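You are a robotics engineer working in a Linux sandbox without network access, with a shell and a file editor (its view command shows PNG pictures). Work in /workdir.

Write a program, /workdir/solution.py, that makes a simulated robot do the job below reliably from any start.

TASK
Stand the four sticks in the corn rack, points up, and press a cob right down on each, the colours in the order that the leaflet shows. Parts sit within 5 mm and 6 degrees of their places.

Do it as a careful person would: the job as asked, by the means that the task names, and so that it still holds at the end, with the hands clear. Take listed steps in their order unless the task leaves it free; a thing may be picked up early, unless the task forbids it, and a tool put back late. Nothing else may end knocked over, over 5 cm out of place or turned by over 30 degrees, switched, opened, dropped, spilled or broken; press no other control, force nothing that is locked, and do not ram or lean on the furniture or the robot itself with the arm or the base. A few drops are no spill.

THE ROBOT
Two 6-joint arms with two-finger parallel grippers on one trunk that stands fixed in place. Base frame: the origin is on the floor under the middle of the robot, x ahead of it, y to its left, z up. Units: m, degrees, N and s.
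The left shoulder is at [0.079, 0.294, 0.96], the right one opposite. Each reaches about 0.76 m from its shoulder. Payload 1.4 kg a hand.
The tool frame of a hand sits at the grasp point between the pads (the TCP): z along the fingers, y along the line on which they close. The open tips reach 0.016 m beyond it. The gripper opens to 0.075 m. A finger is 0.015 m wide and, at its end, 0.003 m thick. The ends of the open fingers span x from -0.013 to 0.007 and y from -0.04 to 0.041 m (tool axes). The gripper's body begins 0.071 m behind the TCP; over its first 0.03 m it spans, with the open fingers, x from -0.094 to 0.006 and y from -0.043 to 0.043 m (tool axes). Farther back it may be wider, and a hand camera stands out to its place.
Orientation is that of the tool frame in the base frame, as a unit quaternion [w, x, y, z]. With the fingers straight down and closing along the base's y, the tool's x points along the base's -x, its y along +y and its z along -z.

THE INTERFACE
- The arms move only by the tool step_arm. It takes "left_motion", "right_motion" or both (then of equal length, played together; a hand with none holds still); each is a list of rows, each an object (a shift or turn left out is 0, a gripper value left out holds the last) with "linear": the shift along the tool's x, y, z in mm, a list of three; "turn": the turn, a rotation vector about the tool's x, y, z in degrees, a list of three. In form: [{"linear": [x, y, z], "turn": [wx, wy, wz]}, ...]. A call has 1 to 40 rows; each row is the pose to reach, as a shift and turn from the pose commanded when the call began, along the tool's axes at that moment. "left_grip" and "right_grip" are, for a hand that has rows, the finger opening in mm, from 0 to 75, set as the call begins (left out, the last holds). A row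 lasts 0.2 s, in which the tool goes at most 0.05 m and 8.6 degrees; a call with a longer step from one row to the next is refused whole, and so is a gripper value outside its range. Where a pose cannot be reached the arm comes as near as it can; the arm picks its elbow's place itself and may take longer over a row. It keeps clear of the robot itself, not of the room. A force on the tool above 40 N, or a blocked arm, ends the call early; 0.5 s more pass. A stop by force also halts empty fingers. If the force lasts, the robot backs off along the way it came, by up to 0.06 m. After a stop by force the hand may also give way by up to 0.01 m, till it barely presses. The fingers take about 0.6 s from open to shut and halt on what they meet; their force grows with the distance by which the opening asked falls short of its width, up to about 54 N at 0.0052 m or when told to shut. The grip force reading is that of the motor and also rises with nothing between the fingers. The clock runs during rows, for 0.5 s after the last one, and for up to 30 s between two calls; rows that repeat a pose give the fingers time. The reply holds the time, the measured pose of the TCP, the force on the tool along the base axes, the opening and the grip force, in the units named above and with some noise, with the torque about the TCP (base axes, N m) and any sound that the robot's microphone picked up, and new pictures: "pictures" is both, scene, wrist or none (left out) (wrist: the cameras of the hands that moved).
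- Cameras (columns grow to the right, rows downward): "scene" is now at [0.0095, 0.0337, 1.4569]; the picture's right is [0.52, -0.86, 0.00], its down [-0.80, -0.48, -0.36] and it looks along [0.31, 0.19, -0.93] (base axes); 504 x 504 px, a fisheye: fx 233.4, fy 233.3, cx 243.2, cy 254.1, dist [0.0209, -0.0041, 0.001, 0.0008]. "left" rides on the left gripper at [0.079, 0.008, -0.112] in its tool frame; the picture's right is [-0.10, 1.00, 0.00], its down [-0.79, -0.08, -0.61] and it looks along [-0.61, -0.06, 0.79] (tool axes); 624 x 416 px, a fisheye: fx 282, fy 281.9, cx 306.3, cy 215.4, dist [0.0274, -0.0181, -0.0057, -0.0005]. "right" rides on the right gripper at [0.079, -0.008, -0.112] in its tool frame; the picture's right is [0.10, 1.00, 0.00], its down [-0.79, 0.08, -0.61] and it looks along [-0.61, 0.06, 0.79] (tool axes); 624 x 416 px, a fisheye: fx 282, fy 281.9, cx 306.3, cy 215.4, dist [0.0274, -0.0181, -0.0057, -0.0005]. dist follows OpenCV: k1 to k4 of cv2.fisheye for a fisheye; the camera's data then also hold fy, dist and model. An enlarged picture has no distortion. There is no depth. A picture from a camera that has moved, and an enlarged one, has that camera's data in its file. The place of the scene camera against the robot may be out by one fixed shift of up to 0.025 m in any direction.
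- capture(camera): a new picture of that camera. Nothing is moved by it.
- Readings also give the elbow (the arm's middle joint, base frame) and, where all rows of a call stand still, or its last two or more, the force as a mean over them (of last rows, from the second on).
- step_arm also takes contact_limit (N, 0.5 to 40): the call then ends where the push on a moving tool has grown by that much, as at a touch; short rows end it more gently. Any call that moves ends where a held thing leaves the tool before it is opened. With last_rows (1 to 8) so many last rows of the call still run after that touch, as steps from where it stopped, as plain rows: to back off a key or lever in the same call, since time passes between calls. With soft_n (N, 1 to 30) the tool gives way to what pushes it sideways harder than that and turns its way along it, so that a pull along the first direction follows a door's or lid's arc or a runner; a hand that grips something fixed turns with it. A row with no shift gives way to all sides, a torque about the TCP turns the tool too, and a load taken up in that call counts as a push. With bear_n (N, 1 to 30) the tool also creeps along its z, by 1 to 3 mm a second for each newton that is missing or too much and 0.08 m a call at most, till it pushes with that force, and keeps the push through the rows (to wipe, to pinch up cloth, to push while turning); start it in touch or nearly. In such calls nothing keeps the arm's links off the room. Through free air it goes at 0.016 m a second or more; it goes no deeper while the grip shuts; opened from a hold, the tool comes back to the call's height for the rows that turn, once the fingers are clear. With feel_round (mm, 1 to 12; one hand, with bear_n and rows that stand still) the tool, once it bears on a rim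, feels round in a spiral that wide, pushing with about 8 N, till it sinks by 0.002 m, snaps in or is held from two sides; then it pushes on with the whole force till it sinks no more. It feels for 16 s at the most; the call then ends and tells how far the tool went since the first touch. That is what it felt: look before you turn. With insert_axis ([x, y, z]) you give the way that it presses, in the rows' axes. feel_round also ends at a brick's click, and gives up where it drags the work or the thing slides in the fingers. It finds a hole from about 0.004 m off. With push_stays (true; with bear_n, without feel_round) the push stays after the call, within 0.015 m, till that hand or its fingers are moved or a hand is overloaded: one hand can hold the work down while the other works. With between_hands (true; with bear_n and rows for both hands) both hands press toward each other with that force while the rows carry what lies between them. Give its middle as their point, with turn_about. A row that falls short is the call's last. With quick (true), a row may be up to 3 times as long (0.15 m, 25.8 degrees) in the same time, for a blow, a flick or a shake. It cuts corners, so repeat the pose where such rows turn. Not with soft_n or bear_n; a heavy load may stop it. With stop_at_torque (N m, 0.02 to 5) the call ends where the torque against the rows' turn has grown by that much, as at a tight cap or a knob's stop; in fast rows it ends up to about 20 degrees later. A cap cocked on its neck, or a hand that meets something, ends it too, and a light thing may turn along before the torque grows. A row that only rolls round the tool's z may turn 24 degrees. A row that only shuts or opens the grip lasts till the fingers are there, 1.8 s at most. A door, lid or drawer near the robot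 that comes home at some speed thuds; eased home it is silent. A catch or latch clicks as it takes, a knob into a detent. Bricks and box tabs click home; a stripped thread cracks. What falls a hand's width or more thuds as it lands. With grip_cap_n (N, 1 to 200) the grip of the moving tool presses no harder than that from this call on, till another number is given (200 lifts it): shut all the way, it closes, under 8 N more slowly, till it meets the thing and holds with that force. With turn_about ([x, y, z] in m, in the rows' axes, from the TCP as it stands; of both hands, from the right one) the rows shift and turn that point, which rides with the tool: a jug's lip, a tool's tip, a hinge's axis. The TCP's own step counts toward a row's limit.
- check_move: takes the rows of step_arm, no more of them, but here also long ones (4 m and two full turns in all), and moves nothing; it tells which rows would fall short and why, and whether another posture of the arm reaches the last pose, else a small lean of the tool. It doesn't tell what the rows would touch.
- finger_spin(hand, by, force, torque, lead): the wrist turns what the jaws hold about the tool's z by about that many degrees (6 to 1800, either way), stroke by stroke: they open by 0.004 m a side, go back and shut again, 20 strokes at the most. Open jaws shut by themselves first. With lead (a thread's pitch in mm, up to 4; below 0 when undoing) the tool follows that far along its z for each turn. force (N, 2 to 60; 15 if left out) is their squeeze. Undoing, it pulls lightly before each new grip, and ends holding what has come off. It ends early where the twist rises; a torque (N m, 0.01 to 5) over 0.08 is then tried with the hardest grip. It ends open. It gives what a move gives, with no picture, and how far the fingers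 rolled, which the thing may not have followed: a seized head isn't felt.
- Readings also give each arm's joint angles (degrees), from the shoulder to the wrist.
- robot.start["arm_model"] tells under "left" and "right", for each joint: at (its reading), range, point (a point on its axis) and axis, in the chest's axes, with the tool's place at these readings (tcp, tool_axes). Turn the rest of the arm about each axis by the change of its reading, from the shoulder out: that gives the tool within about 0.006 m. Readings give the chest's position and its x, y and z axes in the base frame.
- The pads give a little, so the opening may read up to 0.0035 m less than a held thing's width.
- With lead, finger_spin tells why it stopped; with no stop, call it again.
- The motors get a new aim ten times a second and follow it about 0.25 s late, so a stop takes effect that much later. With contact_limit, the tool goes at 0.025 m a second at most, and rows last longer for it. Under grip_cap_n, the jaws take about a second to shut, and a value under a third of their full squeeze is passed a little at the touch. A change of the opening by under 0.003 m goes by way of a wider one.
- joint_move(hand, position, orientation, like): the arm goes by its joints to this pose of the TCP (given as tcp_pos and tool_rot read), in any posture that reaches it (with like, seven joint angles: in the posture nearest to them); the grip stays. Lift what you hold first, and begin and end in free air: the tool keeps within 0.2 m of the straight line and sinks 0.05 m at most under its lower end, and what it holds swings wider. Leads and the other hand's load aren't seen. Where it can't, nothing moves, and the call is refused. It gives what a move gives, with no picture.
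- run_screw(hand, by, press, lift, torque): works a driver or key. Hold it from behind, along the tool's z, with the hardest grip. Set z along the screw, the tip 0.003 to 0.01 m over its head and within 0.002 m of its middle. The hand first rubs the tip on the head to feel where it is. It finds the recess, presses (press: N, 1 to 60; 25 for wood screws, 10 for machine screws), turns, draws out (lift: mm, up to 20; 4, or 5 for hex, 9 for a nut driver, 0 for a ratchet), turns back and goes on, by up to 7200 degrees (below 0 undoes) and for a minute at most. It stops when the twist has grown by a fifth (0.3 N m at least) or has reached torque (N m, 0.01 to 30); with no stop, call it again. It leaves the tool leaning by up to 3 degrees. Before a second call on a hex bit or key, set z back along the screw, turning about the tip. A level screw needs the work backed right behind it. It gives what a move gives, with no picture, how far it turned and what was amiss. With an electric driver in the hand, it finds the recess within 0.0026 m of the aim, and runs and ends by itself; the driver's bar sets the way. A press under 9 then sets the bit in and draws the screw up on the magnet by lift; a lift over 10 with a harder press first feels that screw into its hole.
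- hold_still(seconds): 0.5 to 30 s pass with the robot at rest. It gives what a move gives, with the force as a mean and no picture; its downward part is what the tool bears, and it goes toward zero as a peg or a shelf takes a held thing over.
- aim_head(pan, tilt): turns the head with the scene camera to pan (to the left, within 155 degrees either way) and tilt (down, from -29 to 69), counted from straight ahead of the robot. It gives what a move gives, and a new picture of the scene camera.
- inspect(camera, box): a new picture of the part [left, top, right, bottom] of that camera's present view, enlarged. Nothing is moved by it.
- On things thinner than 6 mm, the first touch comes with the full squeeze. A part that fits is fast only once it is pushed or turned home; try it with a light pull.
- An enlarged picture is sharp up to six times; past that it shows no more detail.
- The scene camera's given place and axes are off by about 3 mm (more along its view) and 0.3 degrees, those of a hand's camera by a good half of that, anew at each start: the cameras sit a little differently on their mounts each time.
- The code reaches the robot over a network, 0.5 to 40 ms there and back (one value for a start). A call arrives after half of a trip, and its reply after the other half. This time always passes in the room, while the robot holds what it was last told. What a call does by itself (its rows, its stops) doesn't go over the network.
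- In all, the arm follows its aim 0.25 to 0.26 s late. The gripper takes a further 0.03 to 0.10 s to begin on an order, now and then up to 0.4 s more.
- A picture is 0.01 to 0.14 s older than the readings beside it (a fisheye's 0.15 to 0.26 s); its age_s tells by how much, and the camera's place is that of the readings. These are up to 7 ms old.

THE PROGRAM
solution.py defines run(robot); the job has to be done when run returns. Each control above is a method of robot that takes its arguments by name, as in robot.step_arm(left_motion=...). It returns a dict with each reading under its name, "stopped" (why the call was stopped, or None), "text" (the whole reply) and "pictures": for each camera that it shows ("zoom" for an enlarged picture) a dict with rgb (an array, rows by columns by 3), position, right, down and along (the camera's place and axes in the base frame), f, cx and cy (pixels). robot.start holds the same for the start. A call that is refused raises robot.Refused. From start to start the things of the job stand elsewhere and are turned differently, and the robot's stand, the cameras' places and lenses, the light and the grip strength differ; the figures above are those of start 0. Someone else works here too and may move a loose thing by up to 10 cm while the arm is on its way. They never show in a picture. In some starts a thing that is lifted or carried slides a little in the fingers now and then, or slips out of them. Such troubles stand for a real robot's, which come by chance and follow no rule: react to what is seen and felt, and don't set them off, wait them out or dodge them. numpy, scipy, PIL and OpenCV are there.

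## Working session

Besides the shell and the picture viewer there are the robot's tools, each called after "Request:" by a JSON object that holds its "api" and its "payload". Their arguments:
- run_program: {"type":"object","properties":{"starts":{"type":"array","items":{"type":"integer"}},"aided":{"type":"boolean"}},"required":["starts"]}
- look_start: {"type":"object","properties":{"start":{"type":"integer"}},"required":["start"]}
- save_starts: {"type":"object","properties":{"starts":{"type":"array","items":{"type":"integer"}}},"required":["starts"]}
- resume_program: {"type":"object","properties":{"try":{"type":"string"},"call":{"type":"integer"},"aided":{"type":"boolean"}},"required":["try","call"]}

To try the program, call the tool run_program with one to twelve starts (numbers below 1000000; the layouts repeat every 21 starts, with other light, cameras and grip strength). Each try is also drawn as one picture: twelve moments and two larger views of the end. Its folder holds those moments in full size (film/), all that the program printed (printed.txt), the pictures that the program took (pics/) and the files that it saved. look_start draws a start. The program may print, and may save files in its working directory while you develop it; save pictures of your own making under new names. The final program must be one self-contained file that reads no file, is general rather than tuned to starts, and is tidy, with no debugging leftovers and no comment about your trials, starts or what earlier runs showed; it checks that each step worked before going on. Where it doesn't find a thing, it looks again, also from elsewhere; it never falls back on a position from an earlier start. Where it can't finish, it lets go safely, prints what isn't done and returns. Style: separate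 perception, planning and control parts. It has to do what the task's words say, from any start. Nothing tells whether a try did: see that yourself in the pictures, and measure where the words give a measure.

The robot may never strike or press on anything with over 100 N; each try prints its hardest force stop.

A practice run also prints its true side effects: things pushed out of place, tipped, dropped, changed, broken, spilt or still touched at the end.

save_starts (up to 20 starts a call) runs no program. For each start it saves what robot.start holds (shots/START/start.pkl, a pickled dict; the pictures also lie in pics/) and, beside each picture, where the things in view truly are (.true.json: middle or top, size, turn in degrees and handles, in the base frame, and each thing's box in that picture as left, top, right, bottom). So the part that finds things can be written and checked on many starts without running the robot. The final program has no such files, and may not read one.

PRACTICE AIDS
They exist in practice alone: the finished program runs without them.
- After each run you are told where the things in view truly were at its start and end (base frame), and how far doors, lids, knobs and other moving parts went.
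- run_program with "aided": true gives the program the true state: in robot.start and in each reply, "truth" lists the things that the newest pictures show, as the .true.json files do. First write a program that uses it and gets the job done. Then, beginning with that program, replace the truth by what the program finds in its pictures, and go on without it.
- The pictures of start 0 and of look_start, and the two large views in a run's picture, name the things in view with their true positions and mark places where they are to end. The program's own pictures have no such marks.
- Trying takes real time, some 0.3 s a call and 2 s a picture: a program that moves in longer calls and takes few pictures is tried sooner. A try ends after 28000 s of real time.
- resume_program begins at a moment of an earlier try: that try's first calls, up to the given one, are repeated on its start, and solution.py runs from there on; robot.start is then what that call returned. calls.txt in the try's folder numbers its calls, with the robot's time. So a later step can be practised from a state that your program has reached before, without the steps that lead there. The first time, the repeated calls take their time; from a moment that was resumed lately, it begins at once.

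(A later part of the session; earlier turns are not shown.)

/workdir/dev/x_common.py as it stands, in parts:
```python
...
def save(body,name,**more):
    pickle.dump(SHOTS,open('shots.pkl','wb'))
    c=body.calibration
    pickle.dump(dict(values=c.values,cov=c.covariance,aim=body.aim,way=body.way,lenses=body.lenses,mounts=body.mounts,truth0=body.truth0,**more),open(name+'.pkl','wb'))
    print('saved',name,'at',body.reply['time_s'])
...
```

```bash
cd /workdir/dev; cat parts/60_body.py; cat dbg.py
```

```text
# ======================================================================================
# Control: the arms and cameras
# ======================================================================================

FRICTION_LAG = np.array([0.25, 0.95, 0.4, 0.45, 0.35, 0.33]) * DEG     # by which a joint trails its aim
STIFFNESS = np.array([80, 80, 80, 10, 10, 10])      # of the joints, in N m for a radian
RUN_UP = (0, 0.3, 0.55, 0.7, 0.8, 0.87, 0.92, 0.96, 0.99, 1)      # slowing down, row by row
LONGEST_LEAD = 0.04         # of the pose commanded over the tool
FULL_GRIP = 200             # as a cap on the grip's force, this means none
VIEW_DOUBT = np.diag(np.r_[np.full(3, 0.003), np.full(3, 0.3 * DEG)] ** 2)     # beyond what calibration knows of


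def straining(hand, q, force, point):
    """By how much the joints' aims must lead them for the arm to push with a point of the tool's frame."""
    return force @ slopes(lambda q: apply(forward(hand, q), point), q) / STIFFNESS


class Body:
    """The robot, spoken to in true poses and joint angles."""

    def __init__(self, robot):
        self.robot, self.reply = robot, robot.start
        self.calibration = Calibration()
        self.aim = {hand: forward(hand, self.read_joints(hand)) for hand in HANDS}     # the poses commanded
        self.way = {hand: np.zeros(6) for hand in HANDS}        # in which each joint went last
        self.load = dict.fromkeys(HANDS)
        self.snaps = 0          # how many have been heard
        self.lenses = dict(robot.start["pictures"])
        self.mounts = {hand: inverse(self.read_pose(hand)) @ camera_pose(self.lenses[hand]) for hand in HANDS}

    def call(self, control, **arguments):
        try:
            reply = getattr(self.robot, control)(**arguments)
        except self.robot.Refused as refusal:
            raise Trouble(f"{control} was refused: {refusal}") from None
        self.snaps += any(line.startswith("heard") and "snap" in line for line in reply["text"].splitlines())
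        return reply

    def read_pose(self, hand):
        w, x, y, z = self.reply[f"{hand}_tool_rot"]
        return pose_of(self.reply[f"{hand}_tcp_pos"], Rotation.from_quat([x, y, z, w]).as_matrix())

    def read_joints(self, hand):
        """The joint readings, sharpened by the tool's position, which is read more finely."""
        q = joints_from_reading(hand, self.reply[f"{hand}_joint angles"])
        moves = slopes(lambda q: forward(hand, q)[:3, 3], q)
        miss = self.reply[f"{hand}_tcp_pos"] - forward(hand, q)[:3, 3]
        return q + moves.T @ np.linalg.solve(moves @ moves.T + 0.06 ** 2 * np.eye(3), miss)

    def joints(self, hand):
        q = self.read_joints(hand)
        return q + self.calibration.joint_errors(hand, q)

    def pose(self, hand):
        return forward(hand, self.joints(hand))

    def opening(self, hand):
        return self.reply[f"{hand}_gripper_width"]

    def balls(self, hand):
        return arm_balls(hand, self.joints(hand), self.opening(hand), self.load[hand])

    def holds(self, hand):
        load = self.load[hand]
        return load is not None and self.opening(hand) > load.part.shape.radius

    def held(self, hand):
        """The part in a hand, with its pose brought up to date."""
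        load = self.load[hand]
        load.part.pose = self.pose(hand) @ load.seat
        return load.part

    def carrying(self, hand, q):
        """The lead of the aims that bears a hand's load."""
        load = self.load[hand]
        if load is None:
            return np.zeros(6)
        return straining(hand, q, load.part.shape.weight * Z, apply(load.seat, 0.45 * load.part.shape.length * Z))

    def as_read(self, hand, q):
        return q - self.calibration.joint_errors(hand, q - self.calibration.joint_errors(hand, q))

    def play(self, hand, aims, **options):
        """Send the tool through these poses; returns why the robot stopped early, if it did."""
        poses = [self.aim[hand]]
        for aim in aims:
            poses += list(spaced(poses[-1], aim, 0.045, 8 * DEG))
        for first in range(1, len(poses), 40):
            steps = difference(poses[first - 1], np.array(poses[first:first + 40]))
            rows = [{"linear": (step[:3] * 1000).tolist(), "turn": (step[3:] / DEG).tolist()} for step in steps]
            self.reply = self.call("step_arm", **{f"{hand}_motion": rows}, **options)
            if self.reply["stopped"]:
                self.aim[hand], self.way[hand] = forward(hand, self.read_joints(hand)), np.zeros(6)
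                return self.reply["stopped"]
        self.aim[hand] = poses[-1]
        return None

    def lead(self, hand, q):
        """By how much the joints' aims lead them, for their friction and for the load."""
        return self.way[hand] * FRICTION_LAG + self.carrying(hand, q)

    def leading(self, hand, path):
        """Aims that make the joints pass these true angles."""
        aims, last = [], self.read_joints(hand)
        for q in self.as_read(hand, np.array(path)):
            self.way[hand] = np.where(np.abs(q - last) > 0.02 * DEG, np.sign(q - last), self.way[hand])
            aims.append(forward(hand, q + self.lead(hand, q)))
            last = q
        return aims

    def follow(self, hand, waypoints, stride=0.035):
        """Move the joints evenly from one waypoint to the next."""
        path = [self.joints(hand)]
        for q in waypoints:
            probe = forward(hand, np.linspace(path[-1], q, 9))
            steps, leg = 8 * difference(probe[:-1], probe[1:]), np.abs(q - path[-1])
            count = max(np.linalg.norm(steps[:, :3], axis=1).max() / stride,
                        np.linalg.norm(steps[:, 3:], axis=1).max() / (7 * DEG), leg.max() / (6 * DEG))
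            path += list(np.linspace(path[-1], q, int(count) + 2)[1:])
        stopped = self.play(hand, self.leading(hand, path[1:] + path[-1:]))
        if not stopped and leg[:3].min() > 3 * DEG:
            # The pose commanded is never told, but after a long move it shows in the readings.
            q = self.read_joints(hand)
            self.aim[hand] = between(self.aim[hand], forward(hand, q + self.lead(hand, q)), [0.4])[0]
        return stopped

    def glide(self, hand, pose, stride=0.02):
        """Move the tool along a straight line."""
        return self.play(hand, self.leading(hand, solve_joints(hand, spaced(self.pose(hand), pose, stride, 5 * DEG))))

    def approach(self, hand, pose, direction, tolerance, rounds=3):
        """Bring the tool exactly to a pose, ready to go on in a direction; returns the shift that is still missing.

        Each round backs the joints off and brings them in from the same side, so their friction stays the same.
        """
        q = self.as_read(hand, solve_joints(hand, pose))
        onward = solve_joints(hand, shifted(pose, 0.01 * direction)) - solve_joints(hand, pose)
        way = np.where(onward + 0.1 * DEG * self.way[hand] < 0, -1.0, 1.0)
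        run_up = inverse(forward(hand, q)) @ forward(hand, q - way * (2 * FRICTION_LAG + 0.2 * DEG))
        for _ in range(rounds):
            miss = difference(self.pose(hand), pose)
            if not np.array_equal(way, self.way[hand]) or np.linalg.norm(miss[:3]) > 0.02:
                self.way[hand] = way
                aim = forward(hand, q + self.lead(hand, q))
            elif np.linalg.norm(miss[:3]) > tolerance or np.linalg.norm(miss[3:]) > 0.8 * DEG:
                aim = self.aim[hand] @ nudge(miss * (1.0 if np.linalg.norm(miss[:3]) > 0.002 else 0.7))
            else:
                break
            if np.linalg.norm(difference(forward(hand, q), aim)[:3]) > LONGEST_LEAD:
                break
            start = shifted(aim @ run_up, -0.004 * direction)
            if self.play(hand, [*spaced(self.aim[hand], start, 0.02, 5 * DEG),
                                *between(start, aim, RUN_UP)]):
                break
        return pose[:3, 3] - self.pose(hand)[:3, 3]

    def feed(self, hand, shift, stride=0.004):
        """Shift the aim, keeping its lead; returns by how much the tool fell short."""
        goal = self.pose(hand)[:3, 3] + shift
        aims = list(spaced(self.aim[hand], shifted(self.aim[hand], shift), stride, DEG))
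        self.play(hand, aims + aims[-1:])
        return goal - self.pose(hand)[:3, 3]

    def creep(self, hand, pose, tolerance, rounds=8):
        """Work the tool to a pose in small steps, without backing off; returns the shift that is still missing."""
        for _ in range(rounds):
            miss = difference(self.pose(hand), pose)
            if np.linalg.norm(miss[:3]) < tolerance and np.linalg.norm(miss[3:]) < 0.8 * DEG:
                break
            aim, self.way[hand] = self.aim[hand] @ nudge(0.8 * miss), np.zeros(6)
            if np.linalg.norm(difference(self.read_pose(hand), aim)[:3]) > LONGEST_LEAD or self.play(hand, [aim]):
                break
        return pose[:3, 3] - self.pose(hand)[:3, 3]

    def sway(self, hand, goal):
        """Work the tool sideways till it is over or under a point, without pressing up or down."""
        for _ in range(5):
            miss = (goal - self.pose(hand)[:3, 3]) * [1, 1, 0]
            if np.linalg.norm(miss) < 0.0009 or self.play(hand, [shifted(self.aim[hand], 0.85 * miss)]):
                break

    def lean(self, hand, lead):
        """The aim that leads the joints, as they stand, by these angles."""
        q = self.read_joints(hand)
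        return forward(hand, q + lead)

    def push(self, hand, force, point):
        """Push with a point of the tool's frame for a moment, and ease off again."""
        aim = self.lean(hand, straining(hand, self.read_joints(hand), force, point))
        self.play(hand, list(spaced(self.aim[hand], aim, 0.01, 3 * DEG)) + [aim] * 2)
        self.relax(hand)

    def relax(self, hand):
        self.play(hand, spaced(self.aim[hand], self.lean(hand, 0.0), 0.02, 5 * DEG))
        self.way[hand] = np.zeros(6)

    def set_load(self, hand, load):
        """Note what a hand holds now, and let its aim make up for the change of weight."""
        q = self.read_joints(hand)
        before = self.carrying(hand, q)
        self.load[hand] = load
        change = self.carrying(hand, q) - before
        if change.any():
            self.play(hand, [self.aim[hand] @ inverse(forward(hand, q)) @ forward(hand, q + change)])

    def grip(self, hand, opening, force=FULL_GRIP):
        if abs(self.opening(hand) - opening) > 0.002:
            self.play(hand, [self.aim[hand]], **{f"{hand}_grip": 1000 * opening}, grip_cap_n=force)

    def turn_head(self, pan, tilt):
        self.reply = self.call("aim_head", pan=pan / DEG, tilt=tilt / DEG)
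        self.lenses["scene"] = self.reply["pictures"]["scene"]

    def place(self, view):
        view.pose = self.calibration.camera(view)
        view.doubt = self.calibration.doubt_against_rack(view) + VIEW_DOUBT
        return view

    def look(self, camera, points, margin=0.2):
        """An enlarged view that shows these points with some margin, as far as the camera sees them."""
        lens = self.lenses[camera]
        if camera == "scene":
            joints, read = None, camera_pose(lens)
        else:
            self.reply = self.call("hold_still", seconds=0.5)
            joints, read = self.read_joints(camera), self.read_pose(camera) @ self.mounts[camera]
        pixels = fisheye_pixels(lens, apply(inverse(self.calibration.camera(Eye(camera, joints, read))), points))
        size = np.array(lens["rgb"].shape[1::-1])
        half = np.clip(np.ptp(pixels, axis=0).max() * (0.5 + margin), size[0] / 12, size[1] / 2 - 1)
        middle = np.clip((pixels.min(0) + pixels.max(0)) / 2, half, size - half - 1)
        box = [int(v) for v in np.r_[middle - half, middle + half]]
        return self.place(View(camera, self.call("inspect", camera=camera, box=box)["pictures"]["zoom"], joints))




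# ---------------------------------------------------------------- development only
import pickle, time, traceback
from PIL import Image
np.set_printoptions(precision=1,suppress=True,linewidth=220)
LOG=open('log.txt','w'); NFIT=[0]; CALLS=[0]; T0=time.time(); JOB=[None]
def log(*a): print('%d %.0fs'%(CALLS[0],JOB[0].body.reply['time_s'] if JOB[0] else 0),*a,file=LOG,flush=True)
_print=print
def print(*a,**k):
    if 'file' not in k: log('PRINT',*a)
    _print(*a,**k)
class Spy:
    def __init__(s,r): s.r=r; s.start=r.start; s.Refused=r.Refused; s.truth=[]
    def __getattr__(s,n):
        def f(**k):
            o=getattr(s.r,n)(**k); CALLS[0]+=1
            if n=='inspect': s.truth=o.get('truth',[])
            if o.get('stopped'): log('  STOPPED:',o['stopped'])
            if 'sound' in o['text'].lower() or 'heard' in o['text'].lower(): log('  SOUND:',[l for l in o['text'].split('\n') if 'sound' in l.lower() or 'heard' in l.lower()])
            return o
        return f
def draw_pts(im,px,col,r=1):
    for p in px:
        if np.all(np.abs(p)<3000): cv2.circle(im,tuple(int(round(a*8)) for a in p),int(r*8),col,1,cv2.LINE_AA,3)
def show_fit(fit,v):
    view=fit.views[v]; im=view.raw.astype(np.uint8).copy(); label=view.camera
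    for g,G in enumerate(fit.guesses):
        c0=inverse(G.part.pose)@view.pose; draw_pts(im,view.project(outline(view,G.part.shape,c0,60)[0],c0),(0,128,255),0.7)
        c=fit.camera(v,g); draw_pts(im,view.project(outline(view,G.part.shape,c,120)[0],c),(255,0,255),0.7)
        S=fit.silhouettes.get((v,g))
        if S: draw_pts(im,S.marks.pixels,(0,255,0),0.5)
        label+=' %.2f'%fit.agreement(g,v)
    if v in fit.anchors: draw_pts(im,fit.anchors[v].pixels[:1],(255,255,0),3)
    cv2.putText(im,label,(5,25),0,0.8,(0,255,255),2); return cv2.resize(im,(520,520*im.shape[0]//im.shape[1]))[:520]
_Fit=Fit.__init__
def _fit(self,views,guesses,hidden,anchors=None):
    _Fit(self,views,guesses,hidden,anchors)
    if all(v.camera=='scene' for v in views) and abs(guesses[0].part.axis[2])<0.5: return
    NFIT[0]+=1; ims=[show_fit(self,v) for v in range(len(views))]; h=min(i.shape[0] for i in ims)
    Image.fromarray(np.concatenate([i[:h] for i in ims],1)).save('fit%03d.jpg'%NFIT[0],quality=85)
    log('    fit%03d'%NFIT[0],[v.camera[0]+'*'*(k in self.anchors) for k,v in enumerate(views)],*['%s agree %s moved %s'%(G.part,' '.join('%.2f'%self.agreement(g,v) for v in range(len(views))),self.roots[g]@self.state[6*g:6*g+6]*([1000]*3+[57]*3)) for g,G in enumerate(guesses)],
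        'views',*[(self.roots[len(guesses)+v]@self.state[6*(len(guesses)+v):][:6])*([1000]*3+[57]*3) for v in range(len(views)) if len(views)>1])
    if KEEP: pickle.dump((views,guesses,anchors,{h:(JOB[0].body.joints(h),JOB[0].body.opening(h)) for h in HANDS},JOB[0].site.room()),open('fit%03d.pkl'%NFIT[0],'wb'))
Fit.__init__=_fit
def short(a):
    if isinstance(a,(str,int,Part)): return str(a)
    return '.'
def traced(cls,name,after=None):
    f=getattr(cls,name)
    def g(self,*a,**k):
        if not after: log(name,*map(short,a))
        r=f(self,*a,**k)
        if after: log('  '+name,*map(short,a),'->',after(self,r,*a))
        return r
    setattr(cls,name,g)
def near_truth(job,part):
    T=[t for t in job.body.robot.truth if part.shape.name in t['name'] and 'corn' in t['name']]
    if not T: return ''
    t=min(T,key=lambda t:np.linalg.norm(t['centre']-part.middle)); return 'truth %s tilt %s'%(t['centre'],t['tilt'])
for n in ('pick','pass_over','set_in','recover','lay_down','press_again'): traced(Job,n)
for n in ('look_closer','find_rack','search_table'): traced(Site,n)
traced(Job,'offset_of',lambda s,r,c,cams:'%s = %.1f %s'%(r*1000,np.linalg.norm(r)*1000,near_truth(s,c)))
traced(Job,'press',lambda s,r,h:r)
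traced(Site,'take_stock',lambda s,r,u:'rack %s '%(s.rack[:2,3]*1000)+' '.join('%s%d %s'%(k[0].name,k[1],v*1000) for k,v in r.items()))
_confirm=confirm_part
def confirm_part(view,spotted,hidden):
    r=_confirm(view,spotted,hidden)
    if view.camera!='scene': log('    confirm',view.camera,spotted,r and '%s merit %.2f'%(r.middle*1000,r.merit))
    return r
_learn=Calibration.learn
def learn(self,sight):
    r=_learn(self,sight); LEARNT.append('%s%s%.0f'%(sight.view.camera[0],'+' if r else '-',self.cost)); return r
Calibration.learn=learn; LEARNT=[]
traced(Job,'close_on',lambda s,r,h,p:'%.4f'%s.body.opening(h))
def _aim(s,r,h,*a):
    p=s.body.held(h); return 'offset %s tilt %.1f doubt %.2f grip %s %s'%((p.at(0)-r.mouth)*1000,angle_between(p.axis,r.up)/DEG,r.doubt*1000,inverse(s.body.load[h].seat)[:3,3]*1000,near_truth(s,p))
traced(Job,'take_aim',_aim); traced(Job,'enter',lambda s,r,*a:r)
traced(Body,'creep',lambda s,r,*a:'%s F %s'%(r*1000,np.array(s.reply[a[0]+'_force'])))
_play=Body.play; INAP=[0]
def play(self,hand,aims,**k):
    r=_play(self,hand,aims,**k)
    if np.ndim(INAP[0]): MISS.append((INAP[0][:3,3]-self.pose(hand)[:3,3])*1000)
    return r
Body.play=play; _approach=Body.approach; MISS=[]
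def approach(self,hand,pose,*a,**k):
    INAP[0]=pose; MISS.clear(); r=_approach(self,hand,pose,*a,**k); INAP[0]=0; log('  approach',hand,*MISS); return r
Body.approach=approach
traced(Body,'feed',lambda s,r,*a:'%s F %s'%(r*1000,np.array(s.reply[a[0]+'_force'])))
_follow=Body.follow
def follow(self,hand,way,*a,**k):
    r=_follow(self,hand,way,*a,**k); q=self.read_joints(hand)
    if VERBOSE: log('   follow',hand,len(way),'miss',(forward(hand,way[-1])[:3,3]-self.pose(hand)[:3,3])*1000,'aim-est',(self.aim[hand][:3,3]-forward(hand,q+self.lead(hand,q))[:3,3])*1000,'q',q/DEG)
    return r
Body.follow=follow; VERBOSE=False
traced(Body,'push',lambda s,r,h,*a:s.pose(h)[:3,3]*1000)
traced(Site,'survey',lambda s,r:'rack %s yaw %.1f order %s sides %s sights %s\n   %s'%(s.rack[:3,3]*1000,s.calibration.values[45]/DEG,s.order,s.sides,' '.join(LEARNT),[(str(p),(p.middle*1000).astype(int).tolist(),int(np.arctan2(p.axis[1],p.axis[0])/DEG),round(float(p.merit),2)) for p in s.lying]))
traced(Site,'find',lambda s,r,c:[(p.middle*1000).astype(int).tolist() for p in r])
_supply=Job.supply
def supply(self,shape,number):
    log('supply',shape.name,number,'real %.0fs'%(time.time()-T0))
    robot=self.body.robot; self.body.robot=None; sights=self.site.calibration.sights; self.site.calibration.sights=[]
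    pickle.dump((self,CALLS[0]),open('state_%s%d_%d.pkl'%(shape.name,number,CALLS[0]),'wb')); self.body.robot=robot; self.site.calibration.sights=sights
    _supply(self,shape,number)
Job.supply=supply
import copyreg, sys, types
_m=sys.modules['sol']=types.ModuleType('sol')
def _shape(n): return STICK if n=='stick' else COB
copyreg.pickle(Shape,lambda s:(_shape,(s.name,)))
for _c in [c for c in globals().values() if isinstance(c,type) and c.__module__==__name__]+[_shape]: _c.__module__='sol'; setattr(_m,_c.__name__,_c)
KEEP=True; RESUME='/workdir/runs/023_start7/state_yellow0.pkl'
_init=Job.__init__
def init(self,robot):
    if RESUME:
        job,CALLS[0]=pickle.load(open(RESUME,'rb')); self.__dict__.update(job.__dict__); self.body.robot=robot; self.site.calibration.settle(); self.body.reply={**self.body.reply,**{k:v for k,v in robot.start.items() if k.startswith(('left','right','time'))}}
        Site.survey=lambda s:None
        for o,k,v in ((self,'pressed',set()),(self,'attempts',Counter()),(self,'origin',None),(self.body,'snaps',0)):
            if not hasattr(o,k): setattr(o,k,v)
    else: _init(self,robot)
    JOB[0]=self
Job.__init__=init
_run=run
def run(robot):
    try: _run(Spy(robot))
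    except Exception: log(traceback.format_exc()); raise
    log('end, real %.0fs'%(time.time()-T0))
```

```bash
cd /workdir/dev; cat parts/50_room.py parts/55_grips.py
```

```text
# ======================================================================================
# Planning: free space and paths
# ======================================================================================

WIDE_OPEN = 0.075

# Balls (x, y, z, radius) that cover the links, each in its own frame.
LINK_BALLS = [np.array(balls) for balls in (
    [[0, 0, 0.11, 0.045], [0, 0, 0.19, 0.045], [0, 0, 0.264, 0.052]],
    [[x, 0, 0.06, 0.04] for x in (0.06, 0.12, 0.18, 0.245)],
    [[0.037, 0, 0, 0.04], [0.074, 0, 0, 0.042]])]
PALM_BALLS = np.array([[x, y, -0.093, 0.03] for x in (-0.068, -0.02) for y in (-0.022, 0.022)]
                      + [[-0.044, 0, -0.13, 0.04], [0.015, 0, -0.125, 0.022], [0.05, 0, -0.125, 0.02],
                         [0.088, 0, -0.122, 0.022]])
FINGER_BALLS = np.array([[x, y, z, radius] for xs, y, z, radius in (
    ((-0.01, -0.04, -0.068), 0.014, -0.06, 0.017), ((-0.008, -0.03, -0.052), 0.012, -0.042, 0.015),
    ((-0.005, -0.031), 0.007, -0.023, 0.012), ((-0.002, -0.02), 0.003, -0.006, 0.009),
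    ((-0.004,), 0.001, 0.008, 0.009)) for x in xs])
HAND_START = sum(len(balls) for balls in LINK_BALLS)
FINGERS_START = HAND_START + len(PALM_BALLS)
LOAD_START = FINGERS_START + 2 * len(FINGER_BALLS)
TRUNK = ((pose_of([-0.05, 0, 0.45]), np.array([0.17, 0.36, 0.48])),
         (pose_of([-0.03, 0, 1.2]), np.array([0.11, 0.09, 0.35])))


@dataclass
class Load:
    """A part in a hand, with its pose in the tool's frame."""
    part: Part
    seat: np.ndarray


def hand_balls(opening):
    finger = FINGER_BALLS + [0, opening / 2, 0, 0]
    return np.concatenate([PALM_BALLS, finger, finger * [1, -1, 1, 1]])


def carried(pose, balls):
    return apply(pose, balls[:, :3]), balls[:, 3]


def arm_balls(hand, q, opening, load=None):
    """Middles and radii of the balls that cover an arm and what it holds."""
    frames = link_frames(hand, q)
    tool = hand_balls(opening)
    if load:
        shape = load.part.shape
        heights = np.linspace(shape.radius, shape.length - shape.radius / 2, 7)
        tool = np.r_[tool, np.c_[apply(load.seat, np.outer(heights, Z)), shape.radius_at(heights) + 0.001]]
    middles, radii = zip(*map(carried, frames[:3] + frames[-1:], LINK_BALLS + [tool]))
    return np.concatenate(middles, -2), np.concatenate(radii)


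def gaps_between(a, b):
    """Gap from each ball of one set to the nearest ball of another."""
    return (np.linalg.norm(a[0][..., :, None, :] - b[0][..., None, :, :], axis=-1) - b[1]).min(-1) - a[1]


def distance_to_box(points, pose, half):
    beyond = np.abs((points - pose[:3, 3]) @ pose[:3, :3]) - half
    return np.linalg.norm(np.maximum(beyond, 0), axis=-1) + np.minimum(beyond.max(-1), 0)


def distance_to_part(points, part):
    shape = part.shape
    height = np.clip((points - part.pose[:3, 3]) @ part.axis, shape.radius / 2, shape.length - shape.radius / 2)
    return np.linalg.norm(points - part.at(height), axis=-1) - shape.radius_at(height)


def hidden_by_balls(eye, points, middles, radii):
    """Which points have one of the balls between them and the eye."""
    away = np.linalg.norm(middles - eye, axis=1) > radii + 0.025
    rays, offsets = points - eye, middles[away] - eye
    share = np.clip(offsets @ rays.T / np.sum(rays ** 2, 1), 0, 1)
    return (np.linalg.norm(share[..., None] * rays - offsets[:, None], axis=-1) < 0.9 * radii[away, None]).any(0)


@dataclass
class Room:
    """What an arm has to keep clear of."""
    table: float = TABLE_HEIGHT_GUESS
    sides: tuple = (-0.4, 0.5)      # the arms stay between these values of y
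    boxes: tuple = ()
    parts: tuple = ()
    other_arm: tuple = None

    def gaps(self, hand, q, opening, load=None, reaching=False):
        """Gap between each ball of the arm and the nearest obstacle; reaching fingers may touch the table."""
        middles, radii = arm_balls(hand, q, opening, load)
        distance = middles[..., 2] - self.table - CLUTTER_HEIGHT
        if reaching:
            distance[..., FINGERS_START:] += CLUTTER_HEIGHT + 0.012
        distance = np.minimum(distance, np.minimum(middles[..., 1] - self.sides[0], self.sides[1] - middles[..., 1]))
        for box in self.boxes:
            distance = np.minimum(distance, distance_to_box(middles, *box))
        for part in self.parts:
            distance = np.minimum(distance, distance_to_part(middles, part))
        gaps = distance - radii
        gaps[..., :3] = np.maximum(gaps[..., :3], 0.03)     # the upper arm can hardly get out of the way
        if self.other_arm is not None:
            gaps = np.minimum(gaps, gaps_between((middles, radii), self.other_arm))
        far = (middles[..., HAND_START:, :], radii[HAND_START:])
        own = [distance_to_box(far[0], *box) - far[1] for box in TRUNK]
        own.append(gaps_between(far, (middles[..., :5, :], radii[:5])))
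        gaps[..., HAND_START:] = np.minimum(gaps[..., HAND_START:], np.min(own, 0))
        return gaps

    def hides(self, eye, points):
        """Which points lie in or behind the rack or one of the room's cobs."""
        line = points[:, None] + np.linspace(0, 0.6, 16)[:, None] * (eye - points[:, None])
        depths = [distance_to_box(line, *box) for box in self.boxes[:1]]
        depths += [distance_to_part(line, part) for part in self.parts if part.shape is COB]
        return np.any([(depth < 0.001).any(1) for depth in depths] + [np.zeros(len(points), bool)], 0)

    def clearance(self, hand, q, opening, load=None):
        return self.gaps(hand, q, opening, load).min(-1)


def plan_path(room, hand, start, goal, opening, load=None, margin=0.025):
    """Joint waypoints from start to goal that keep clear of the room, or None."""
    random = np.random.default_rng(0)

    def passable(ends, vias):
        """Whether the way from one end to each via is free; near the end it may be as tight as the end."""
        fractions = np.linspace(0, 1, 15)[:, None]
        q = ends + fractions * (vias[:, None] - ends)
        gaps = room.gaps(hand, q, opening, load)
        gone = np.linalg.norm(forward(hand, q)[..., :3, 3] - forward(hand, ends)[:3, 3], axis=-1)
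        wanted = np.minimum(margin, room.gaps(hand, ends, opening, load) - 0.002 + 0.1 * gone[..., None])
        return (gaps >= wanted).all((1, 2))

    def cost(a, b):
        return np.linalg.norm((a - b) * [1, 1, 0.8, 0.5, 0.4, 0.3], axis=-1)

    middle = (start + goal) / 2
    if passable(start, middle[None])[0] and passable(goal, middle[None])[0]:
        return [goal]
    leaving, arriving = [], []
    ends = forward(hand, np.array([start, goal]))
    for spread in (0.15, 0.3, 0.5, 0.8):
        vias = start + random.uniform(0, 1, (400, 1)) * (goal - start) + random.normal(0, spread, (400, 6))
        back, up = random.uniform(0, 0.3 * spread + 0.05, (2, 20, 1, 1))
        vias = np.r_[vias, solve_joints(hand, shifted(ends, up * Z - back * ends[:, :3, 2])).reshape(-1, 6)]
        vias = vias[joint_room(vias) > 3 * DEG]
        vias = vias[room.clearance(hand, vias, opening, load) > margin]
        if not len(vias):
            continue
        out, back = passable(start, vias), passable(goal, vias)
        if (out & back).any():
            vias = vias[out & back]
            return [vias[np.argmin(cost(start, vias) + cost(vias, goal))], goal]
        leaving += list(vias[out])
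        arriving += list(vias[back])
    if arriving:
        arriving = np.array(arriving)
        for first in sorted(leaving, key=lambda q: cost(start, q))[:25]:
            seconds = arriving[passable(first, arriving)]
            if len(seconds):
                return [first, seconds[np.argmin(cost(first, seconds) + cost(seconds, goal))], goal]
    return None


CAMERA_SEAT = {hand: np.array([0.079, 0.008 * SIGN[hand], -0.112]) for hand in HANDS}
CAMERA_TILT = 37.7 * DEG        # between the tool's z and the hand camera's axis


def viewpoint(hand, target, distance, azimuth, elevation, ahead=17 * DEG, roll=0.0):
    """Tool pose whose camera sees the target from there, by the given angle ahead of its axis."""
    sight = tool_axes(azimuth, elevation, roll)
    rot = sight @ turn(1, CAMERA_TILT - ahead)
    return pose_of(target - sight[..., 2] * np.asarray(distance)[..., None] - rot @ CAMERA_SEAT[hand], rot)


def unlike(postures, count=4):
    """The first few postures, leaving out those that are much like an earlier one."""
    kept = []
    for q in postures:
        if len(kept) < count and all(np.abs(q - other).max() > 15 * DEG for other in kept):
            kept.append(q)
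    return kept


def survey_postures(room, hand, rack, count):
    """Postures, as unlike each other as can be, from which a hand's camera sees the whole rack."""
    random = np.random.default_rng(1)
    n = 3000
    target = apply(rack, RACK_HEIGHT * Z)
    ahead = target - ARM_ROOT[hand]
    distance = random.uniform(0.24, 0.5, n)
    poses = viewpoint(hand, target + random.normal(0, [0.04, 0.04, 0], (n, 3)), distance,
                      np.arctan2(ahead[1], ahead[0]) + random.uniform(-45, 45, n) * DEG,
                      random.uniform(28, 70, n) * DEG, roll=random.uniform(-50, 50, n) * DEG)
    q = solve_joints(hand, poses)
    seen = apply(inverse(poses), apply(rack, RACK_CORNERS)) - CAMERA_SEAT[hand]
    rise = np.arctan2(seen[..., 0], seen[..., 2]) + CAMERA_TILT
    good = ((joint_room(q) > 6 * DEG) & (room.clearance(hand, q, WIDE_OPEN) > 0.05)
            & (rise.min(1) > -3 * DEG) & (rise.max(1) < 36 * DEG)
            & (angle_between(seen, turn(1, -CAMERA_TILT) @ Z).max(1) < 44 * DEG))
    if good.sum() < count:
        raise Trouble(f"the {hand} hand cannot look at the rack")
    q, distance, rise = q[good], distance[good], rise[good]
    chosen = [np.argmin(np.abs(rise - 18 * DEG).max(1) + np.abs(distance - 0.42) + 0.2 * np.abs(q[:, 4:]).sum(1))]
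    while len(chosen) < count:
        chosen.append(np.linalg.norm(q[:, None] - q[chosen], axis=-1).min(1).argmax())
    tour, left = [chosen[0]], chosen[1:]
    while left:
        tour.append(min(left, key=lambda k: np.abs(q[k] - q[tour[-1]]).max()))
        left.remove(tour[-1])
    return q[tour]


def overhead_postures(room, hand, spot):
    """Postures from which a hand's camera looks down on a spot of the table; the steepest first."""
    distance, elevation, aside = combinations((0.3, 0.36, 0.42), np.arange(80, 34, -5) * DEG, (0, -0.4, 0.4))
    azimuth = np.arctan2(*(spot - ARM_ROOT[hand])[1::-1]) + aside
    q = solve_joints(hand, viewpoint(hand, spot, distance, azimuth, elevation))
    q = q[np.argsort(np.abs(aside) - elevation)]
    return unlike(q[(joint_room(q) > 5 * DEG) & (room.clearance(hand, q, WIDE_OPEN) > 0.04)])


def watch_postures(room, hand, vital, wanted, eyes):
    """Postures from which a hand's camera sees the vital points, and most of the wanted ones, from a new side."""
    random = np.random.default_rng(4)
    n = 6000
    target = vital.mean(0)
    azimuth, distance = random.uniform(-120, 120, n) * DEG, random.uniform(0.18, 0.55, n)
    elevation, roll = random.uniform(11, 45, n) * DEG, random.normal(0, 8, n) * DEG
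    poses = viewpoint(hand, target, distance, azimuth, elevation, random.uniform(12, 26, n) * DEG, roll)
    q = solve_joints(hand, poses)
    novelty = np.min([np.abs(np.sin(azimuth - np.arctan2(*(target - eye)[1::-1]))) for eye in eyes], 0)
    merit = novelty - 1.2 * distance - 0.5 * elevation - 0.3 * np.abs(roll)
    chosen = np.flatnonzero(joint_room(q) > 5 * DEG)
    chosen = chosen[room.clearance(hand, q[chosen], WIDE_OPEN) > 0.035]
    points = np.r_[vital, wanted]
    ranking = {}
    for k in chosen[np.argsort(-merit[chosen])]:
        eye = apply(poses[k], CAMERA_SEAT[hand])
        lines = eye + np.linspace(0, 1.4, 90)[:, None, None] * (vital - eye)
        if any((distance_to_part(lines if part.shape is STICK else lines[:64], part) < 0.01).any()
               for part in room.parts):
            continue
        hidden = (hidden_by_balls(eye, points, room.other_arm[0], room.other_arm[1] + 0.004)
                  | hidden_by_balls(eye, points, *carried(poses[k], hand_balls(WIDE_OPEN))) | room.hides(eye, points))
        if not hidden[:len(vital)].any():
            ranking[k] = merit[k] - 0.5 * hidden.mean()
        if len(ranking) >= 60:
            break
    return unlike(q[sorted(ranking, key=ranking.get, reverse=True)])


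def plan_retreat(room, hand, pose, opening, load=None, distance=0.07):
    """Tool pose to draw back to in a straight line, with the fingers sliding along what lies between them."""
    ways = turn(1, np.arange(-90, 91, 10) * DEG) @ -Z @ pose[:3, :3].T
    ways = np.r_[ways, [Z]] if load else ways
    steps = np.linspace(0, distance, 8)[:, None, None] * ways
    q = solve_joints(hand, shifted(pose, steps))
    gaps = room.gaps(hand, q, opening, load)
    scraping = np.minimum(gaps - np.minimum(gaps[0], 0.015), 0).min((0, 2))
    merit = (np.minimum(gaps[-1].min(-1), 0.04) + 3 * scraping + 0.3 * np.minimum(joint_room(q[1:]).min(0), 3 * DEG)
             + (0.03 if load else 0.005) * ways[:, 2])
    return shifted(pose, steps[-1, merit.argmax()])


PARK = {"left": solve_joints("left", pose_of([0.24, 0.42, 1.0], tool_axes(25 * DEG, 85 * DEG))),
        "right": solve_joints("right", pose_of([0.24, -0.3, 1.0], tool_axes(0.0, 85 * DEG)))}


# ======================================================================================
# Planning: grips and hand-overs
# ======================================================================================

@dataclass(frozen=True)
class Handling:
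    """How a kind of part is taken and set in."""
    opening: float          # of the fingers, before they take it
    pick_depth: float       # how far the tool point goes past the axis of a lying part
    pick_heights: tuple     # distances from the foot at which it may be picked up...
    hold_heights: tuple     # ... or taken in the air


HANDLING = {
    STICK: Handling(0.026, -0.007, (0.047, 0.056, 0.065, 0.074, 0.081),
                    (0.018, 0.033, 0.048, 0.063, 0.078, 0.088, 0.098, 0.108)),
    COB: Handling(0.064, 0.0, (0.045, 0.06, 0.075, 0.09), (0.03, 0.045, 0.06, 0.075, 0.09, 0.102))}
STAND_OFF = 0.06            # a hand comes to a part in a straight line from this far
HOVER = 0.06                # a part is first brought this high over its place


def grip_pose(height, lean, spin=0.0, depth=0.0, flip=0.0):
    """Tool pose in a part's frame; with a positive lean the fingers point toward the foot."""
    height, lean, spin, flip = np.broadcast_arrays(height, lean, spin, flip)
    rot = tool_axes(spin, lean, flip)
    return pose_of(np.multiply.outer(height, Z) + depth * rot[..., 2], rot)


def spun(angle):
    return pose_of(np.zeros(3), turn(2, angle))


def backed(pose, distance):
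    return pose @ pose_of(-distance * Z)


def comfort(room, hand, poses, opening):
    """How well an arm takes these poses: 1 with room to spare, below 0 if it cannot."""
    q = solve_joints(hand, poses)
    score = np.minimum(np.minimum(joint_room(q) / (10 * DEG), (q[..., 2] - ELBOW_STRAIGHT) / (40 * DEG)), 1)
    reached = score > 0
    if reached.any():
        gaps = room.gaps(hand, q[reached], opening, reaching=True)
        score[reached] = np.min([score[reached], (gaps[:, :FINGERS_START].min(-1) - 0.004) / 0.016,
                                 gaps[:, FINGERS_START:].min(-1) / 0.008], 0)
    return score


def best_placing(room, hand, grips, shape, goal):
    """For each grip on a part, the best tool pose to bring the part to its goal, with a score."""
    poses = goal @ spun(np.arange(0, 360, 6) * DEG) @ grips[:, None]
    opening = HANDLING[shape].opening
    score = np.minimum(comfort(room, hand, poses, opening), comfort(room, hand, shifted(poses, HOVER * Z), opening))
    ranking = score - 0.3 * np.abs(solve_joints(hand, poses)[..., 4])
    best = np.arange(len(grips)), ranking.argmax(1)
    return poses[best], score[best]


def hand_gaps(shape, giving, taking):
    """Least gap between two hands at these poses while one of them lets go and the other takes hold."""
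    shut, opened = hand_balls(2 * shape.radius), hand_balls(HANDLING[shape].opening)
    return np.minimum(gaps_between(carried(giving, shut), carried(taking, opened)).min(-1),
                      gaps_between(carried(giving, opened), carried(taking, shut)).min(-1))


class Route:
    """Rates the ways from a grip on a part to its goal: directly, or by one or two hand-overs."""

    def __init__(self, room, shape, goal):
        self.room, self.shape, self.goal = room, shape, goal
        heights, leans = combinations(HANDLING[shape].hold_heights, np.array([-32, -16, 0, 8, 16, 22, 28, 36]) * DEG)
        grips = grip_pose(heights, leans)
        palm = carried(grips, PALM_BALLS)
        self.grips = grips[(distance_to_part(palm[0], Part(shape, np.eye(4))) - palm[1]).min(1) > 0.004]
        self.merits = {hand: self.direct(hand, self.grips) for hand in HANDS}
        passing = self.passing(self.grips)
        self.merits = {hand: np.maximum(self.merits[hand], (passing + self.merits[OTHER[hand]]).max(1))
                       for hand in HANDS}

    def direct(self, hand, grips):
        """Merit of setting the part in with each of these grips."""
        _, score = best_placing(self.room, hand, grips, self.shape, self.goal)
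        return np.where(score > 0, score - 6 * np.abs(grips[:, 2, 3] - 0.08), -np.inf)

    def passing(self, grips):
        """Merit, below 0, of passing the part from each of these grips to each of the standard ones."""
        facing = spun(110 * DEG - np.arctan2(grips[:, 1, 2], grips[:, 0, 2])) @ grips
        gaps = np.array([hand_gaps(self.shape, grip, self.grips) for grip in facing])
        off_middle = np.abs(self.grips[:, 2, 3] - self.shape.length / 2)
        return np.where(gaps > 0.007, 25 * np.minimum(gaps, 0.016) - 0.9 - 2 * off_middle, -np.inf)

    def onward(self, hand, grips):
        """Merit of each standard grip of the other hand as the next one after each of these."""
        return self.passing(grips) + self.merits[OTHER[hand]]


def plan_pick(room, part, route, whim):
    """The hand and the grip, in the part's frame, that serve best to pick a part up; a whim varies the choice."""
    random = np.random.default_rng(int(100 * whim))
    handling = HANDLING[part.shape]
    heights, leans, flips = combinations(handling.pick_heights, np.arange(-48, 37, 6) * DEG, (0, np.pi))
    spins = np.array([0, -10, 10, -20, 20]) * DEG
    grips = grip_pose(heights[:, None], leans[:, None], spins, handling.pick_depth, flips[:, None])
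    best = (-np.inf, None, None)
    for hand in HANDS:
        score = np.minimum(comfort(room, hand, part.pose @ grips, handling.opening),
                           comfort(room, hand, backed(part.pose @ grips, STAND_OFF), handling.opening))
        twist = np.abs(solve_joints(hand, part.pose @ grips)[..., 5])
        score = np.where(score > 0, score - 0.5 * np.abs(leans[:, None]) - 2 * np.abs(spins) - 0.2 * twist, -np.inf)
        usable = np.flatnonzero(score.max(1) > -np.inf)
        if not len(usable):
            continue
        options = grips[usable, score[usable].argmax(1)]
        merit = score[usable].max(1) + np.maximum(route.direct(hand, options), route.onward(hand, options).max(1))
        merit += whim * (random.random(len(merit)) + random.random())
        if merit.max() > best[0]:
            best = (merit.max(), hand, options[merit.argmax()])
    return best[1:]


def above_table(tool, opening, table):
    """The tool pose, drawn back so far that the fingers no more than touch the table."""
    middles, radii = carried(tool, hand_balls(opening))
    return backed(tool, max(table - 0.003 - (middles[:, 2] - radii).min(), 0) / -tool[2, 2])


def plan_lay_down(room, hand, load, origin):
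    """Tool pose that holds a part lying low over a free spot, best of all over the one it came from."""
    shape = load.part.shape
    x, y, yaw = combinations(np.arange(0.4, 0.61, 0.05), np.arange(-0.3, 0.31, 0.05), np.arange(0, 360, 30) * DEG)
    middles = np.r_[[origin.middle] * 2, np.c_[x, y, x]]
    middles[:, 2] = room.table + max(shape.radius + 0.008, 0.028)
    axes = np.r_[[origin.axis, -origin.axis], heading(yaw)] * [1, 1, 0]
    parts = np.array([part_pose(middle - shape.length / 2 * axis, axis) for middle, axis in zip(middles, axes)])
    tools = parts[:, None] @ spun(np.arange(0, 360, 15) * DEG) @ inverse(load.seat)
    tools = tools[range(len(tools)), tools[..., 2, 2].argmin(1)]
    opening = HANDLING[shape].opening
    merit = np.min([comfort(room, hand, tools, opening), comfort(room, hand, shifted(tools, HOVER * Z), opening),
                    room.gaps(hand, solve_joints(hand, tools), opening, load, True)[:, LOAD_START:].min(1) / 0.01], 0)
    if merit.max() <= 0:
        raise Trouble(f"there is no place to lay the {load.part} down")
    distance = np.linalg.norm(middles - origin.middle, axis=1)
    return tools[np.where(merit > 0, merit + (np.arange(len(merit)) < 2) - distance, -np.inf).argmax()]


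def meetings(room, giver, load, grip, place):
    """Joints of the giver, and the taker's grip spun to suit, for hand-overs near a place; the best first."""
    taker, shape = OTHER[giver], load.part.shape
    opening = HANDLING[shape].opening
    grips = spun(np.arange(0, 360, 5) * DEG) @ grip
    gaps = hand_gaps(shape, inverse(load.seat), grips)
    waiting = gaps_between(carried(backed(grips, STAND_OFF), hand_balls(WIDE_OPEN)),
                           carried(inverse(load.seat), hand_balls(2 * shape.radius))).min(-1)
    usable = np.flatnonzero((gaps > 0.006) & (waiting > 0.012))
    if not len(usable):
        return
    random = np.random.default_rng(2)
    n = 20000
    which = random.choice(usable, n)
    rot = tool_axes(-SIGN[giver] * random.uniform(-10, 100, n) * DEG, random.uniform(-20, 90, n) * DEG,
                    random.uniform(-100, 100, n) * DEG)
    give = pose_of(place + random.normal(0, [0.04, 0.04, 0.03], (n, 3)), rot)
    take = give @ load.seat @ grips[which]
    q_give, q_take = solve_joints(giver, give), solve_joints(taker, take)
    q_wait = solve_joints(taker, backed(take, STAND_OFF))
    spare = np.min([joint_room(q) for q in (q_give, q_take, q_wait, solve_joints(giver, backed(give, STAND_OFF)))], 0)
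    merit = (np.minimum(gaps[which], 0.018) / 0.018 + 10 * np.minimum(waiting[which], 0.04) + np.minimum(spare, 25 * DEG)
             - 3 * np.linalg.norm(give[:, :3, 3] - place, axis=1) - 3 * give[:, 2, 3]
             - 0.15 * (np.abs(q_give[:, 4:]).sum(1) + np.abs(q_take[:, 4:]).sum(1))
             - 0.3 * np.abs(np.sum(give[:, :3, 1] * take[:, :3, 1], 1)))
    chosen = np.flatnonzero(spare > 10 * DEG)
    chosen = chosen[np.argsort(-merit[chosen])][:600]
    links = arm_balls(giver, q_give[chosen], opening)[0][:, :HAND_START]
    clear = [room.clearance(giver, q_give[chosen], opening, load), room.clearance(taker, q_take[chosen], opening)]
    clear += [gaps_between((links, 0.05), arm_balls(taker, q[chosen], opening)).min(-1) for q in (q_take, q_wait)]
    for k in chosen[np.min(clear, 0) > 0.025][:3]:
        yield q_give[k], grips[which[k]]


def plan_hand_over(room, giver, load, route, place):
    """Joints of the giver and the grip for the taker, which can get there from where it is parked."""
    taker = OTHER[giver]
    merits = route.onward(giver, inverse(load.seat)[None])[0]
    for k in np.argsort(-merits)[:min(8, np.isfinite(merits).sum())]:
        for q, grip in meetings(room, giver, load, route.grips[k], place):
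            waiting = solve_joints(taker, backed(forward(giver, q) @ load.seat @ grip, STAND_OFF))
            shared = replace(room, other_arm=arm_balls(giver, q, 2 * load.part.shape.radius, load))
            if plan_path(shared, taker, PARK[taker], waiting, WIDE_OPEN):
                return q, grip
    raise Trouble(f"no way to pass the {load.part} to the {taker} hand")
```

```bash
cd /workdir/runs/029_start7; grep -n -E "PRINT|STOPPED|supply|recover|find_rack|take_stock|press_again|end" log.txt | cut -c1-220 | tail -50; ls | head -20
```

```text
1:336 620s supply cob 0 real 0s
35:409 752s   take_stock . -> rack [572.9 128.1] stick1 [ 0.2 -0.1  0.1] stick2 [ 0.3 -0.4  0.1] stick3 [-0.2  0.3 -0.1] cob0 [-3.3  2.3  0.1]
36:409 752s supply cob 1 real 161s
68:469 865s   take_stock . -> rack [572.9 128.1] stick2 [ 0.2 -0.5  0.1] stick3 [-0.2  0.3 -0.1] cob0 [-4.2  5.  -0.6] cob1 [3.9 0.9 0.9]
69:469 865s supply cob 0 real 291s
70:469 865s press_again 0
78:485 900s   STOPPED: stopped in row 13 (left hand): the arm was blocked; the commanded pose is now the measured one
80:487 904s   STOPPED: stopped in row 15 (left hand): the arm was blocked; the commanded pose is now the measured one
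91:505 928s   take_stock . -> rack [572.9 128.1] stick2 [ 0.3 -0.5  0.1] stick3 [-0.2  0.3 -0.1] cob0 [2.5 0.3 1.2] cob1 [5.1 6.5 0.7]
92:505 928s supply cob 1 real 350s
93:505 928s press_again 1
112:540 988s   take_stock . -> rack [572.9 128.1] stick2 [ 0.3 -0.5  0.1] stick3 [-0.2  0.3 -0.1] cob0 [ 5.4 -2.4  1. ] cob1 [2.1 5.2 0.9]
113:540 988s supply cob 2 real 406s
153:654 1148s   take_stock . -> rack [572.9 128.1] stick3 [-0.1  0.3 -0.1] cob0 [ 5.3 -4.5  1.2] cob1 [5.1 6.4 0.7] cob2 [-3.7  5.3 -0.2]
154:654 1148s supply cob 0 real 586s
155:654 1148s press_again 0
163:670 1182s   STOPPED: stopped in row 13 (left hand): the arm was blocked; the commanded pose is now the measured one
165:672 1186s   STOPPED: stopped in row 15 (left hand): the arm was blocked; the commanded pose is now the measured one
176:689 1210s   take_stock . -> rack [572.9 128.1] stick3 [-0.2  0.3 -0.1] cob0 [ 0.5 -2.3  1.1] cob1 [5.  6.4 0.7] cob2 [-3.7  5.5 -0.2]
177:689 1210s supply cob 1 real 644s
178:689 1210s press_again 1
186:703 1238s   STOPPED: stopped in row 13 (left hand): the arm was blocked; the commanded pose is now the measured one
188:705 1243s   STOPPED: stopped in row 16 (left hand): the arm was blocked; the commanded pose is now the measured one
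199:723 1270s   take_stock . -> rack [572.9 128.1] stick3 [-0.2  0.3 -0.1] cob0 [ 5.3 -4.4  1.1] cob1 [ 4.6 -0.1  0.9] cob2 [-3.6  5.5 -0.2]
200:723 1270s supply cob 2 real 709s
201:723 1270s press_again 2
222:771 1342s   take_stock . -> rack [572.9 128.1] stick3 [-0.2  0.3 -0.1] cob0 [ 5.2 -4.6  1.2] cob1 [5.1 6.4 0.7] cob2 [-3.2  4.2 -0.2]
223:771 1342s supply cob 3 real 785s
251:836 1451s find_rack .
252:838 1452s find_rack .
253:841 1454s find_rack .
254:841 1454s PRINT cob 4: the rack is not in sight
255:841 1454s recover .
256:848 1461s find_rack .
257:850 1462s find_rack .
258:853 1464s find_rack .
259:853 1464s PRINT cob 4: the rack is not in sight
260:853 1464s recover .
265:858 1474s   take_stock . -> rack [572.9 128.1] cob0 [ 4.8 -4.5  1.6] cob1 [5.  6.4 0.8] cob2 [-3.7  5.5 -0.1] cob3 [-3.6  1.7 -0. ]
267:864 1474s supply cob 2 real 943s
268:864 1474s press_again 2
276:878 1501s   STOPPED: stopped in row 13 (left hand): the arm was blocked; the commanded pose is now the measured one
278:880 1505s   STOPPED: stopped in row 16 (left hand): the arm was blocked; the commanded pose is now the measured one
289:901 1534s   take_stock . -> rack [572.9 128.1] cob0 [ 4.8 -4.5  1.5] cob1 [5.1 6.4 0.8] cob2 [ 4.  -1.8  0.5] cob3 [-3.9  4.6  0.1]
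290:905 1544s end, real 1021s
calls.txt
film
film.png
fit001.jpg
fit001.pkl
fit002.jpg
fit002.pkl
fit003.jpg
fit003.pkl
fit004.jpg
fit004.pkl
fit005.jpg
fit005.pkl
fit006.jpg
fit006.pkl
fit007.jpg
fit007.pkl
fit008.jpg
fit008.pkl
fit009.jpg
```

```bash
cd /workdir/runs/029_start7; sed -n 240,266p log.txt | cut -c1-220; awk 'NR>=826 && NR<=862' calls.txt | cut -c1-150
```

```text
808 1417s   approach left [-0.8  0.2 -4.7] [ 0.2  0.4 -0.8] [ 1.8 -0.9  4.9] [-0.9  0.5 -4.6]
809 1420s   feed left . -> [-0.1  0.1 -2.6] F [ 0.5 -1.5  0. ]
809 1420s   enter left . -> True
810 1422s   feed left . -> [ 0.4 -0.3 -1.5] F [-0.4 -0.9 -0.7]
811 1422s   SOUND: ['heard: snap']
812 1426s   push left . . -> [583.3  26.5 911.3]
812 1426s   press left -> True
817 1428s     fit080 ['l', 'r', 's'] red cob agree 0.63 0.95 0.93 moved [ 0.2  0.1 -0.   0.1  0.2 -0. ] views [-1.2  1.9 -3.2  0.  -0.  -0.2] [-1.9  0.  -0.8  0.  -0.1 -0.1] [ 0.6  0.1 -0.1 -0.   0.1  0. ]
817 1428s   offset_of red cob . -> [ 0.5 -0.  -0. ] = 0.5 truth [0.591, 0.021, 0.912] tilt 0
830 1441s     fit081 ['l', 'r', 's'] red cob agree 0.73 0.98 0.84 moved [-0.8  0.5 -0.2 -0.2 -0.6  0. ] views [-0.8  2.5 -4.4 -0.  -0.  -0.2] [-2.2  0.2 -1.1  0.  -0.2 -0.1] [ 0.3 -0.9  0.1  0.1  0.   0. ]
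830 1441s   offset_of red cob . -> [-1.6  0.7 -0.2] = 1.8 truth [0.587, 0.021, 0.912] tilt 2
836 1451s find_rack .
838 1452s find_rack .
841 1454s find_rack .
841 1454s PRINT cob 4: the rack is not in sight
841 1454s recover .
848 1461s find_rack .
850 1462s find_rack .
853 1464s find_rack .
853 1464s PRINT cob 4: the rack is not in sight
853 1464s recover .
858 1474s     fit082 ['s*'] yellow cob agree 0.99 moved [ 2.4 -2.2  1.7  1.8  1.8  0. ] views
858 1474s     fit083 ['s*'] purple cob agree 1.00 moved [ 2.5  3.1  0.9 -2.6  1.9 -0. ] views
858 1474s     fit084 ['s*'] white cob agree 1.00 moved [-1.8  2.8 -0.1 -2.1 -1.4 -0. ] views
858 1474s     fit085 ['s*'] red cob agree 1.00 moved [-1.8  1.   0.  -0.5 -1.4  0. ] views
858 1474s   take_stock . -> rack [572.9 128.1] cob0 [ 4.8 -4.5  1.6] cob1 [5.  6.4 0.8] cob2 [-3.7  5.5 -0.1] cob3 [-3.6  1.7 -0. ]
858 1474s search_table
826 1439.8 s hold_still
827 1439.8 s inspect
828 1441.2 s hold_still
829 1441.2 s inspect
830 1441.6 s inspect
831 1445.0 s step_arm
832 1446.3 s step_arm
833 1449.5 s step_arm
834 1449.6 s inspect
835 1450.6 s aim_head
836 1450.7 s inspect
837 1451.9 s aim_head
838 1451.9 s inspect
839 1452.0 s inspect
840 1453.6 s aim_head
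841 1453.6 s inspect
842 1454.4 s step_arm
843 1455.2 s step_arm
844 1456.0 s step_arm
845 1459.2 s step_arm
846 1459.2 s inspect
847 1460.6 s aim_head
848 1460.7 s inspect
849 1461.9 s aim_head
850 1461.9 s inspect
851 1462.0 s inspect
852 1463.5 s aim_head
853 1463.6 s inspect
854 1464.3 s step_arm
855 1465.1 s step_arm
856 1465.8 s step_arm
857 1474.0 s step_arm
858 1474.0 s inspect
859 1476.3 s inspect
860 1476.3 s inspect
861 1476.4 s inspect
862 1476.5 s inspect
```

```bash
cd /workdir/runs/029_start7; ls pics | tail -60 | tr '\n' ' '; ls film; cat printed.txt | tail
```

```text
897_zoom.json 897_zoom.png 898_scene.json 898_scene.png 899_zoom.json 899_zoom.png 900_scene.json 900_scene.png 901_zoom.json 901_zoom.png 902_zoom.json 902_zoom.png 903_scene.json 903_scene.png 904_zoom.json 904_zoom.png 909_zoom.json 909_zoom.png 910_scene.json 910_scene.png 911_zoom.json 911_zoom.png 912_scene.json 912_scene.png 913_zoom.json 913_zoom.png 914_zoom.json 914_zoom.png 915_scene.json 915_scene.png 916_zoom.json 916_zoom.png 921_zoom.json 921_zoom.png 922_zoom.json 922_zoom.png 923_zoom.json 923_zoom.png 924_zoom.json 924_zoom.png 925_zoom.json 925_zoom.png 926_zoom.json 926_zoom.png 927_zoom.json 927_zoom.png 931_zoom.json 931_zoom.png 932_zoom.json 932_zoom.png 946_zoom.json 946_zoom.png 947_zoom.json 947_zoom.png 959_zoom.json 959_zoom.png 960_zoom.json 960_zoom.png 964_zoom.json 964_zoom.png 00_618s.png
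01_688s.png
02_765s.png
03_893s.png
04_994s.png
05_1107s.png
06_1230s.png
07_1364s.png
08_1451s.png
09_1461s.png
10_1464s.png
11_1544s.png
cob 4: the rack is not in sight
cob 4: the rack is not in sight
```

```bash
cd /workdir/runs/029_start7; python3 -c "
from PIL import Image
import glob
fs=['film/08_1451s.png','film/09_1461s.png']+['pics/%d_%s.png'%a for a in ((897,'zoom'),(898,'scene'),(899,'zoom'),(902,'zoom'),(909,'zoom'),(910,'scene'))]
W=Image.new('RGB',(1600,800))
for i,f in enumerate(fs):
    im=Image.open(f).convert('RGB'); im.thumbnail((400,400)); W.paste(im,(400*(i%4),400*(i//4)))
W.save('/workdir/pics/m1.png')"
```

```text
(no output)
```

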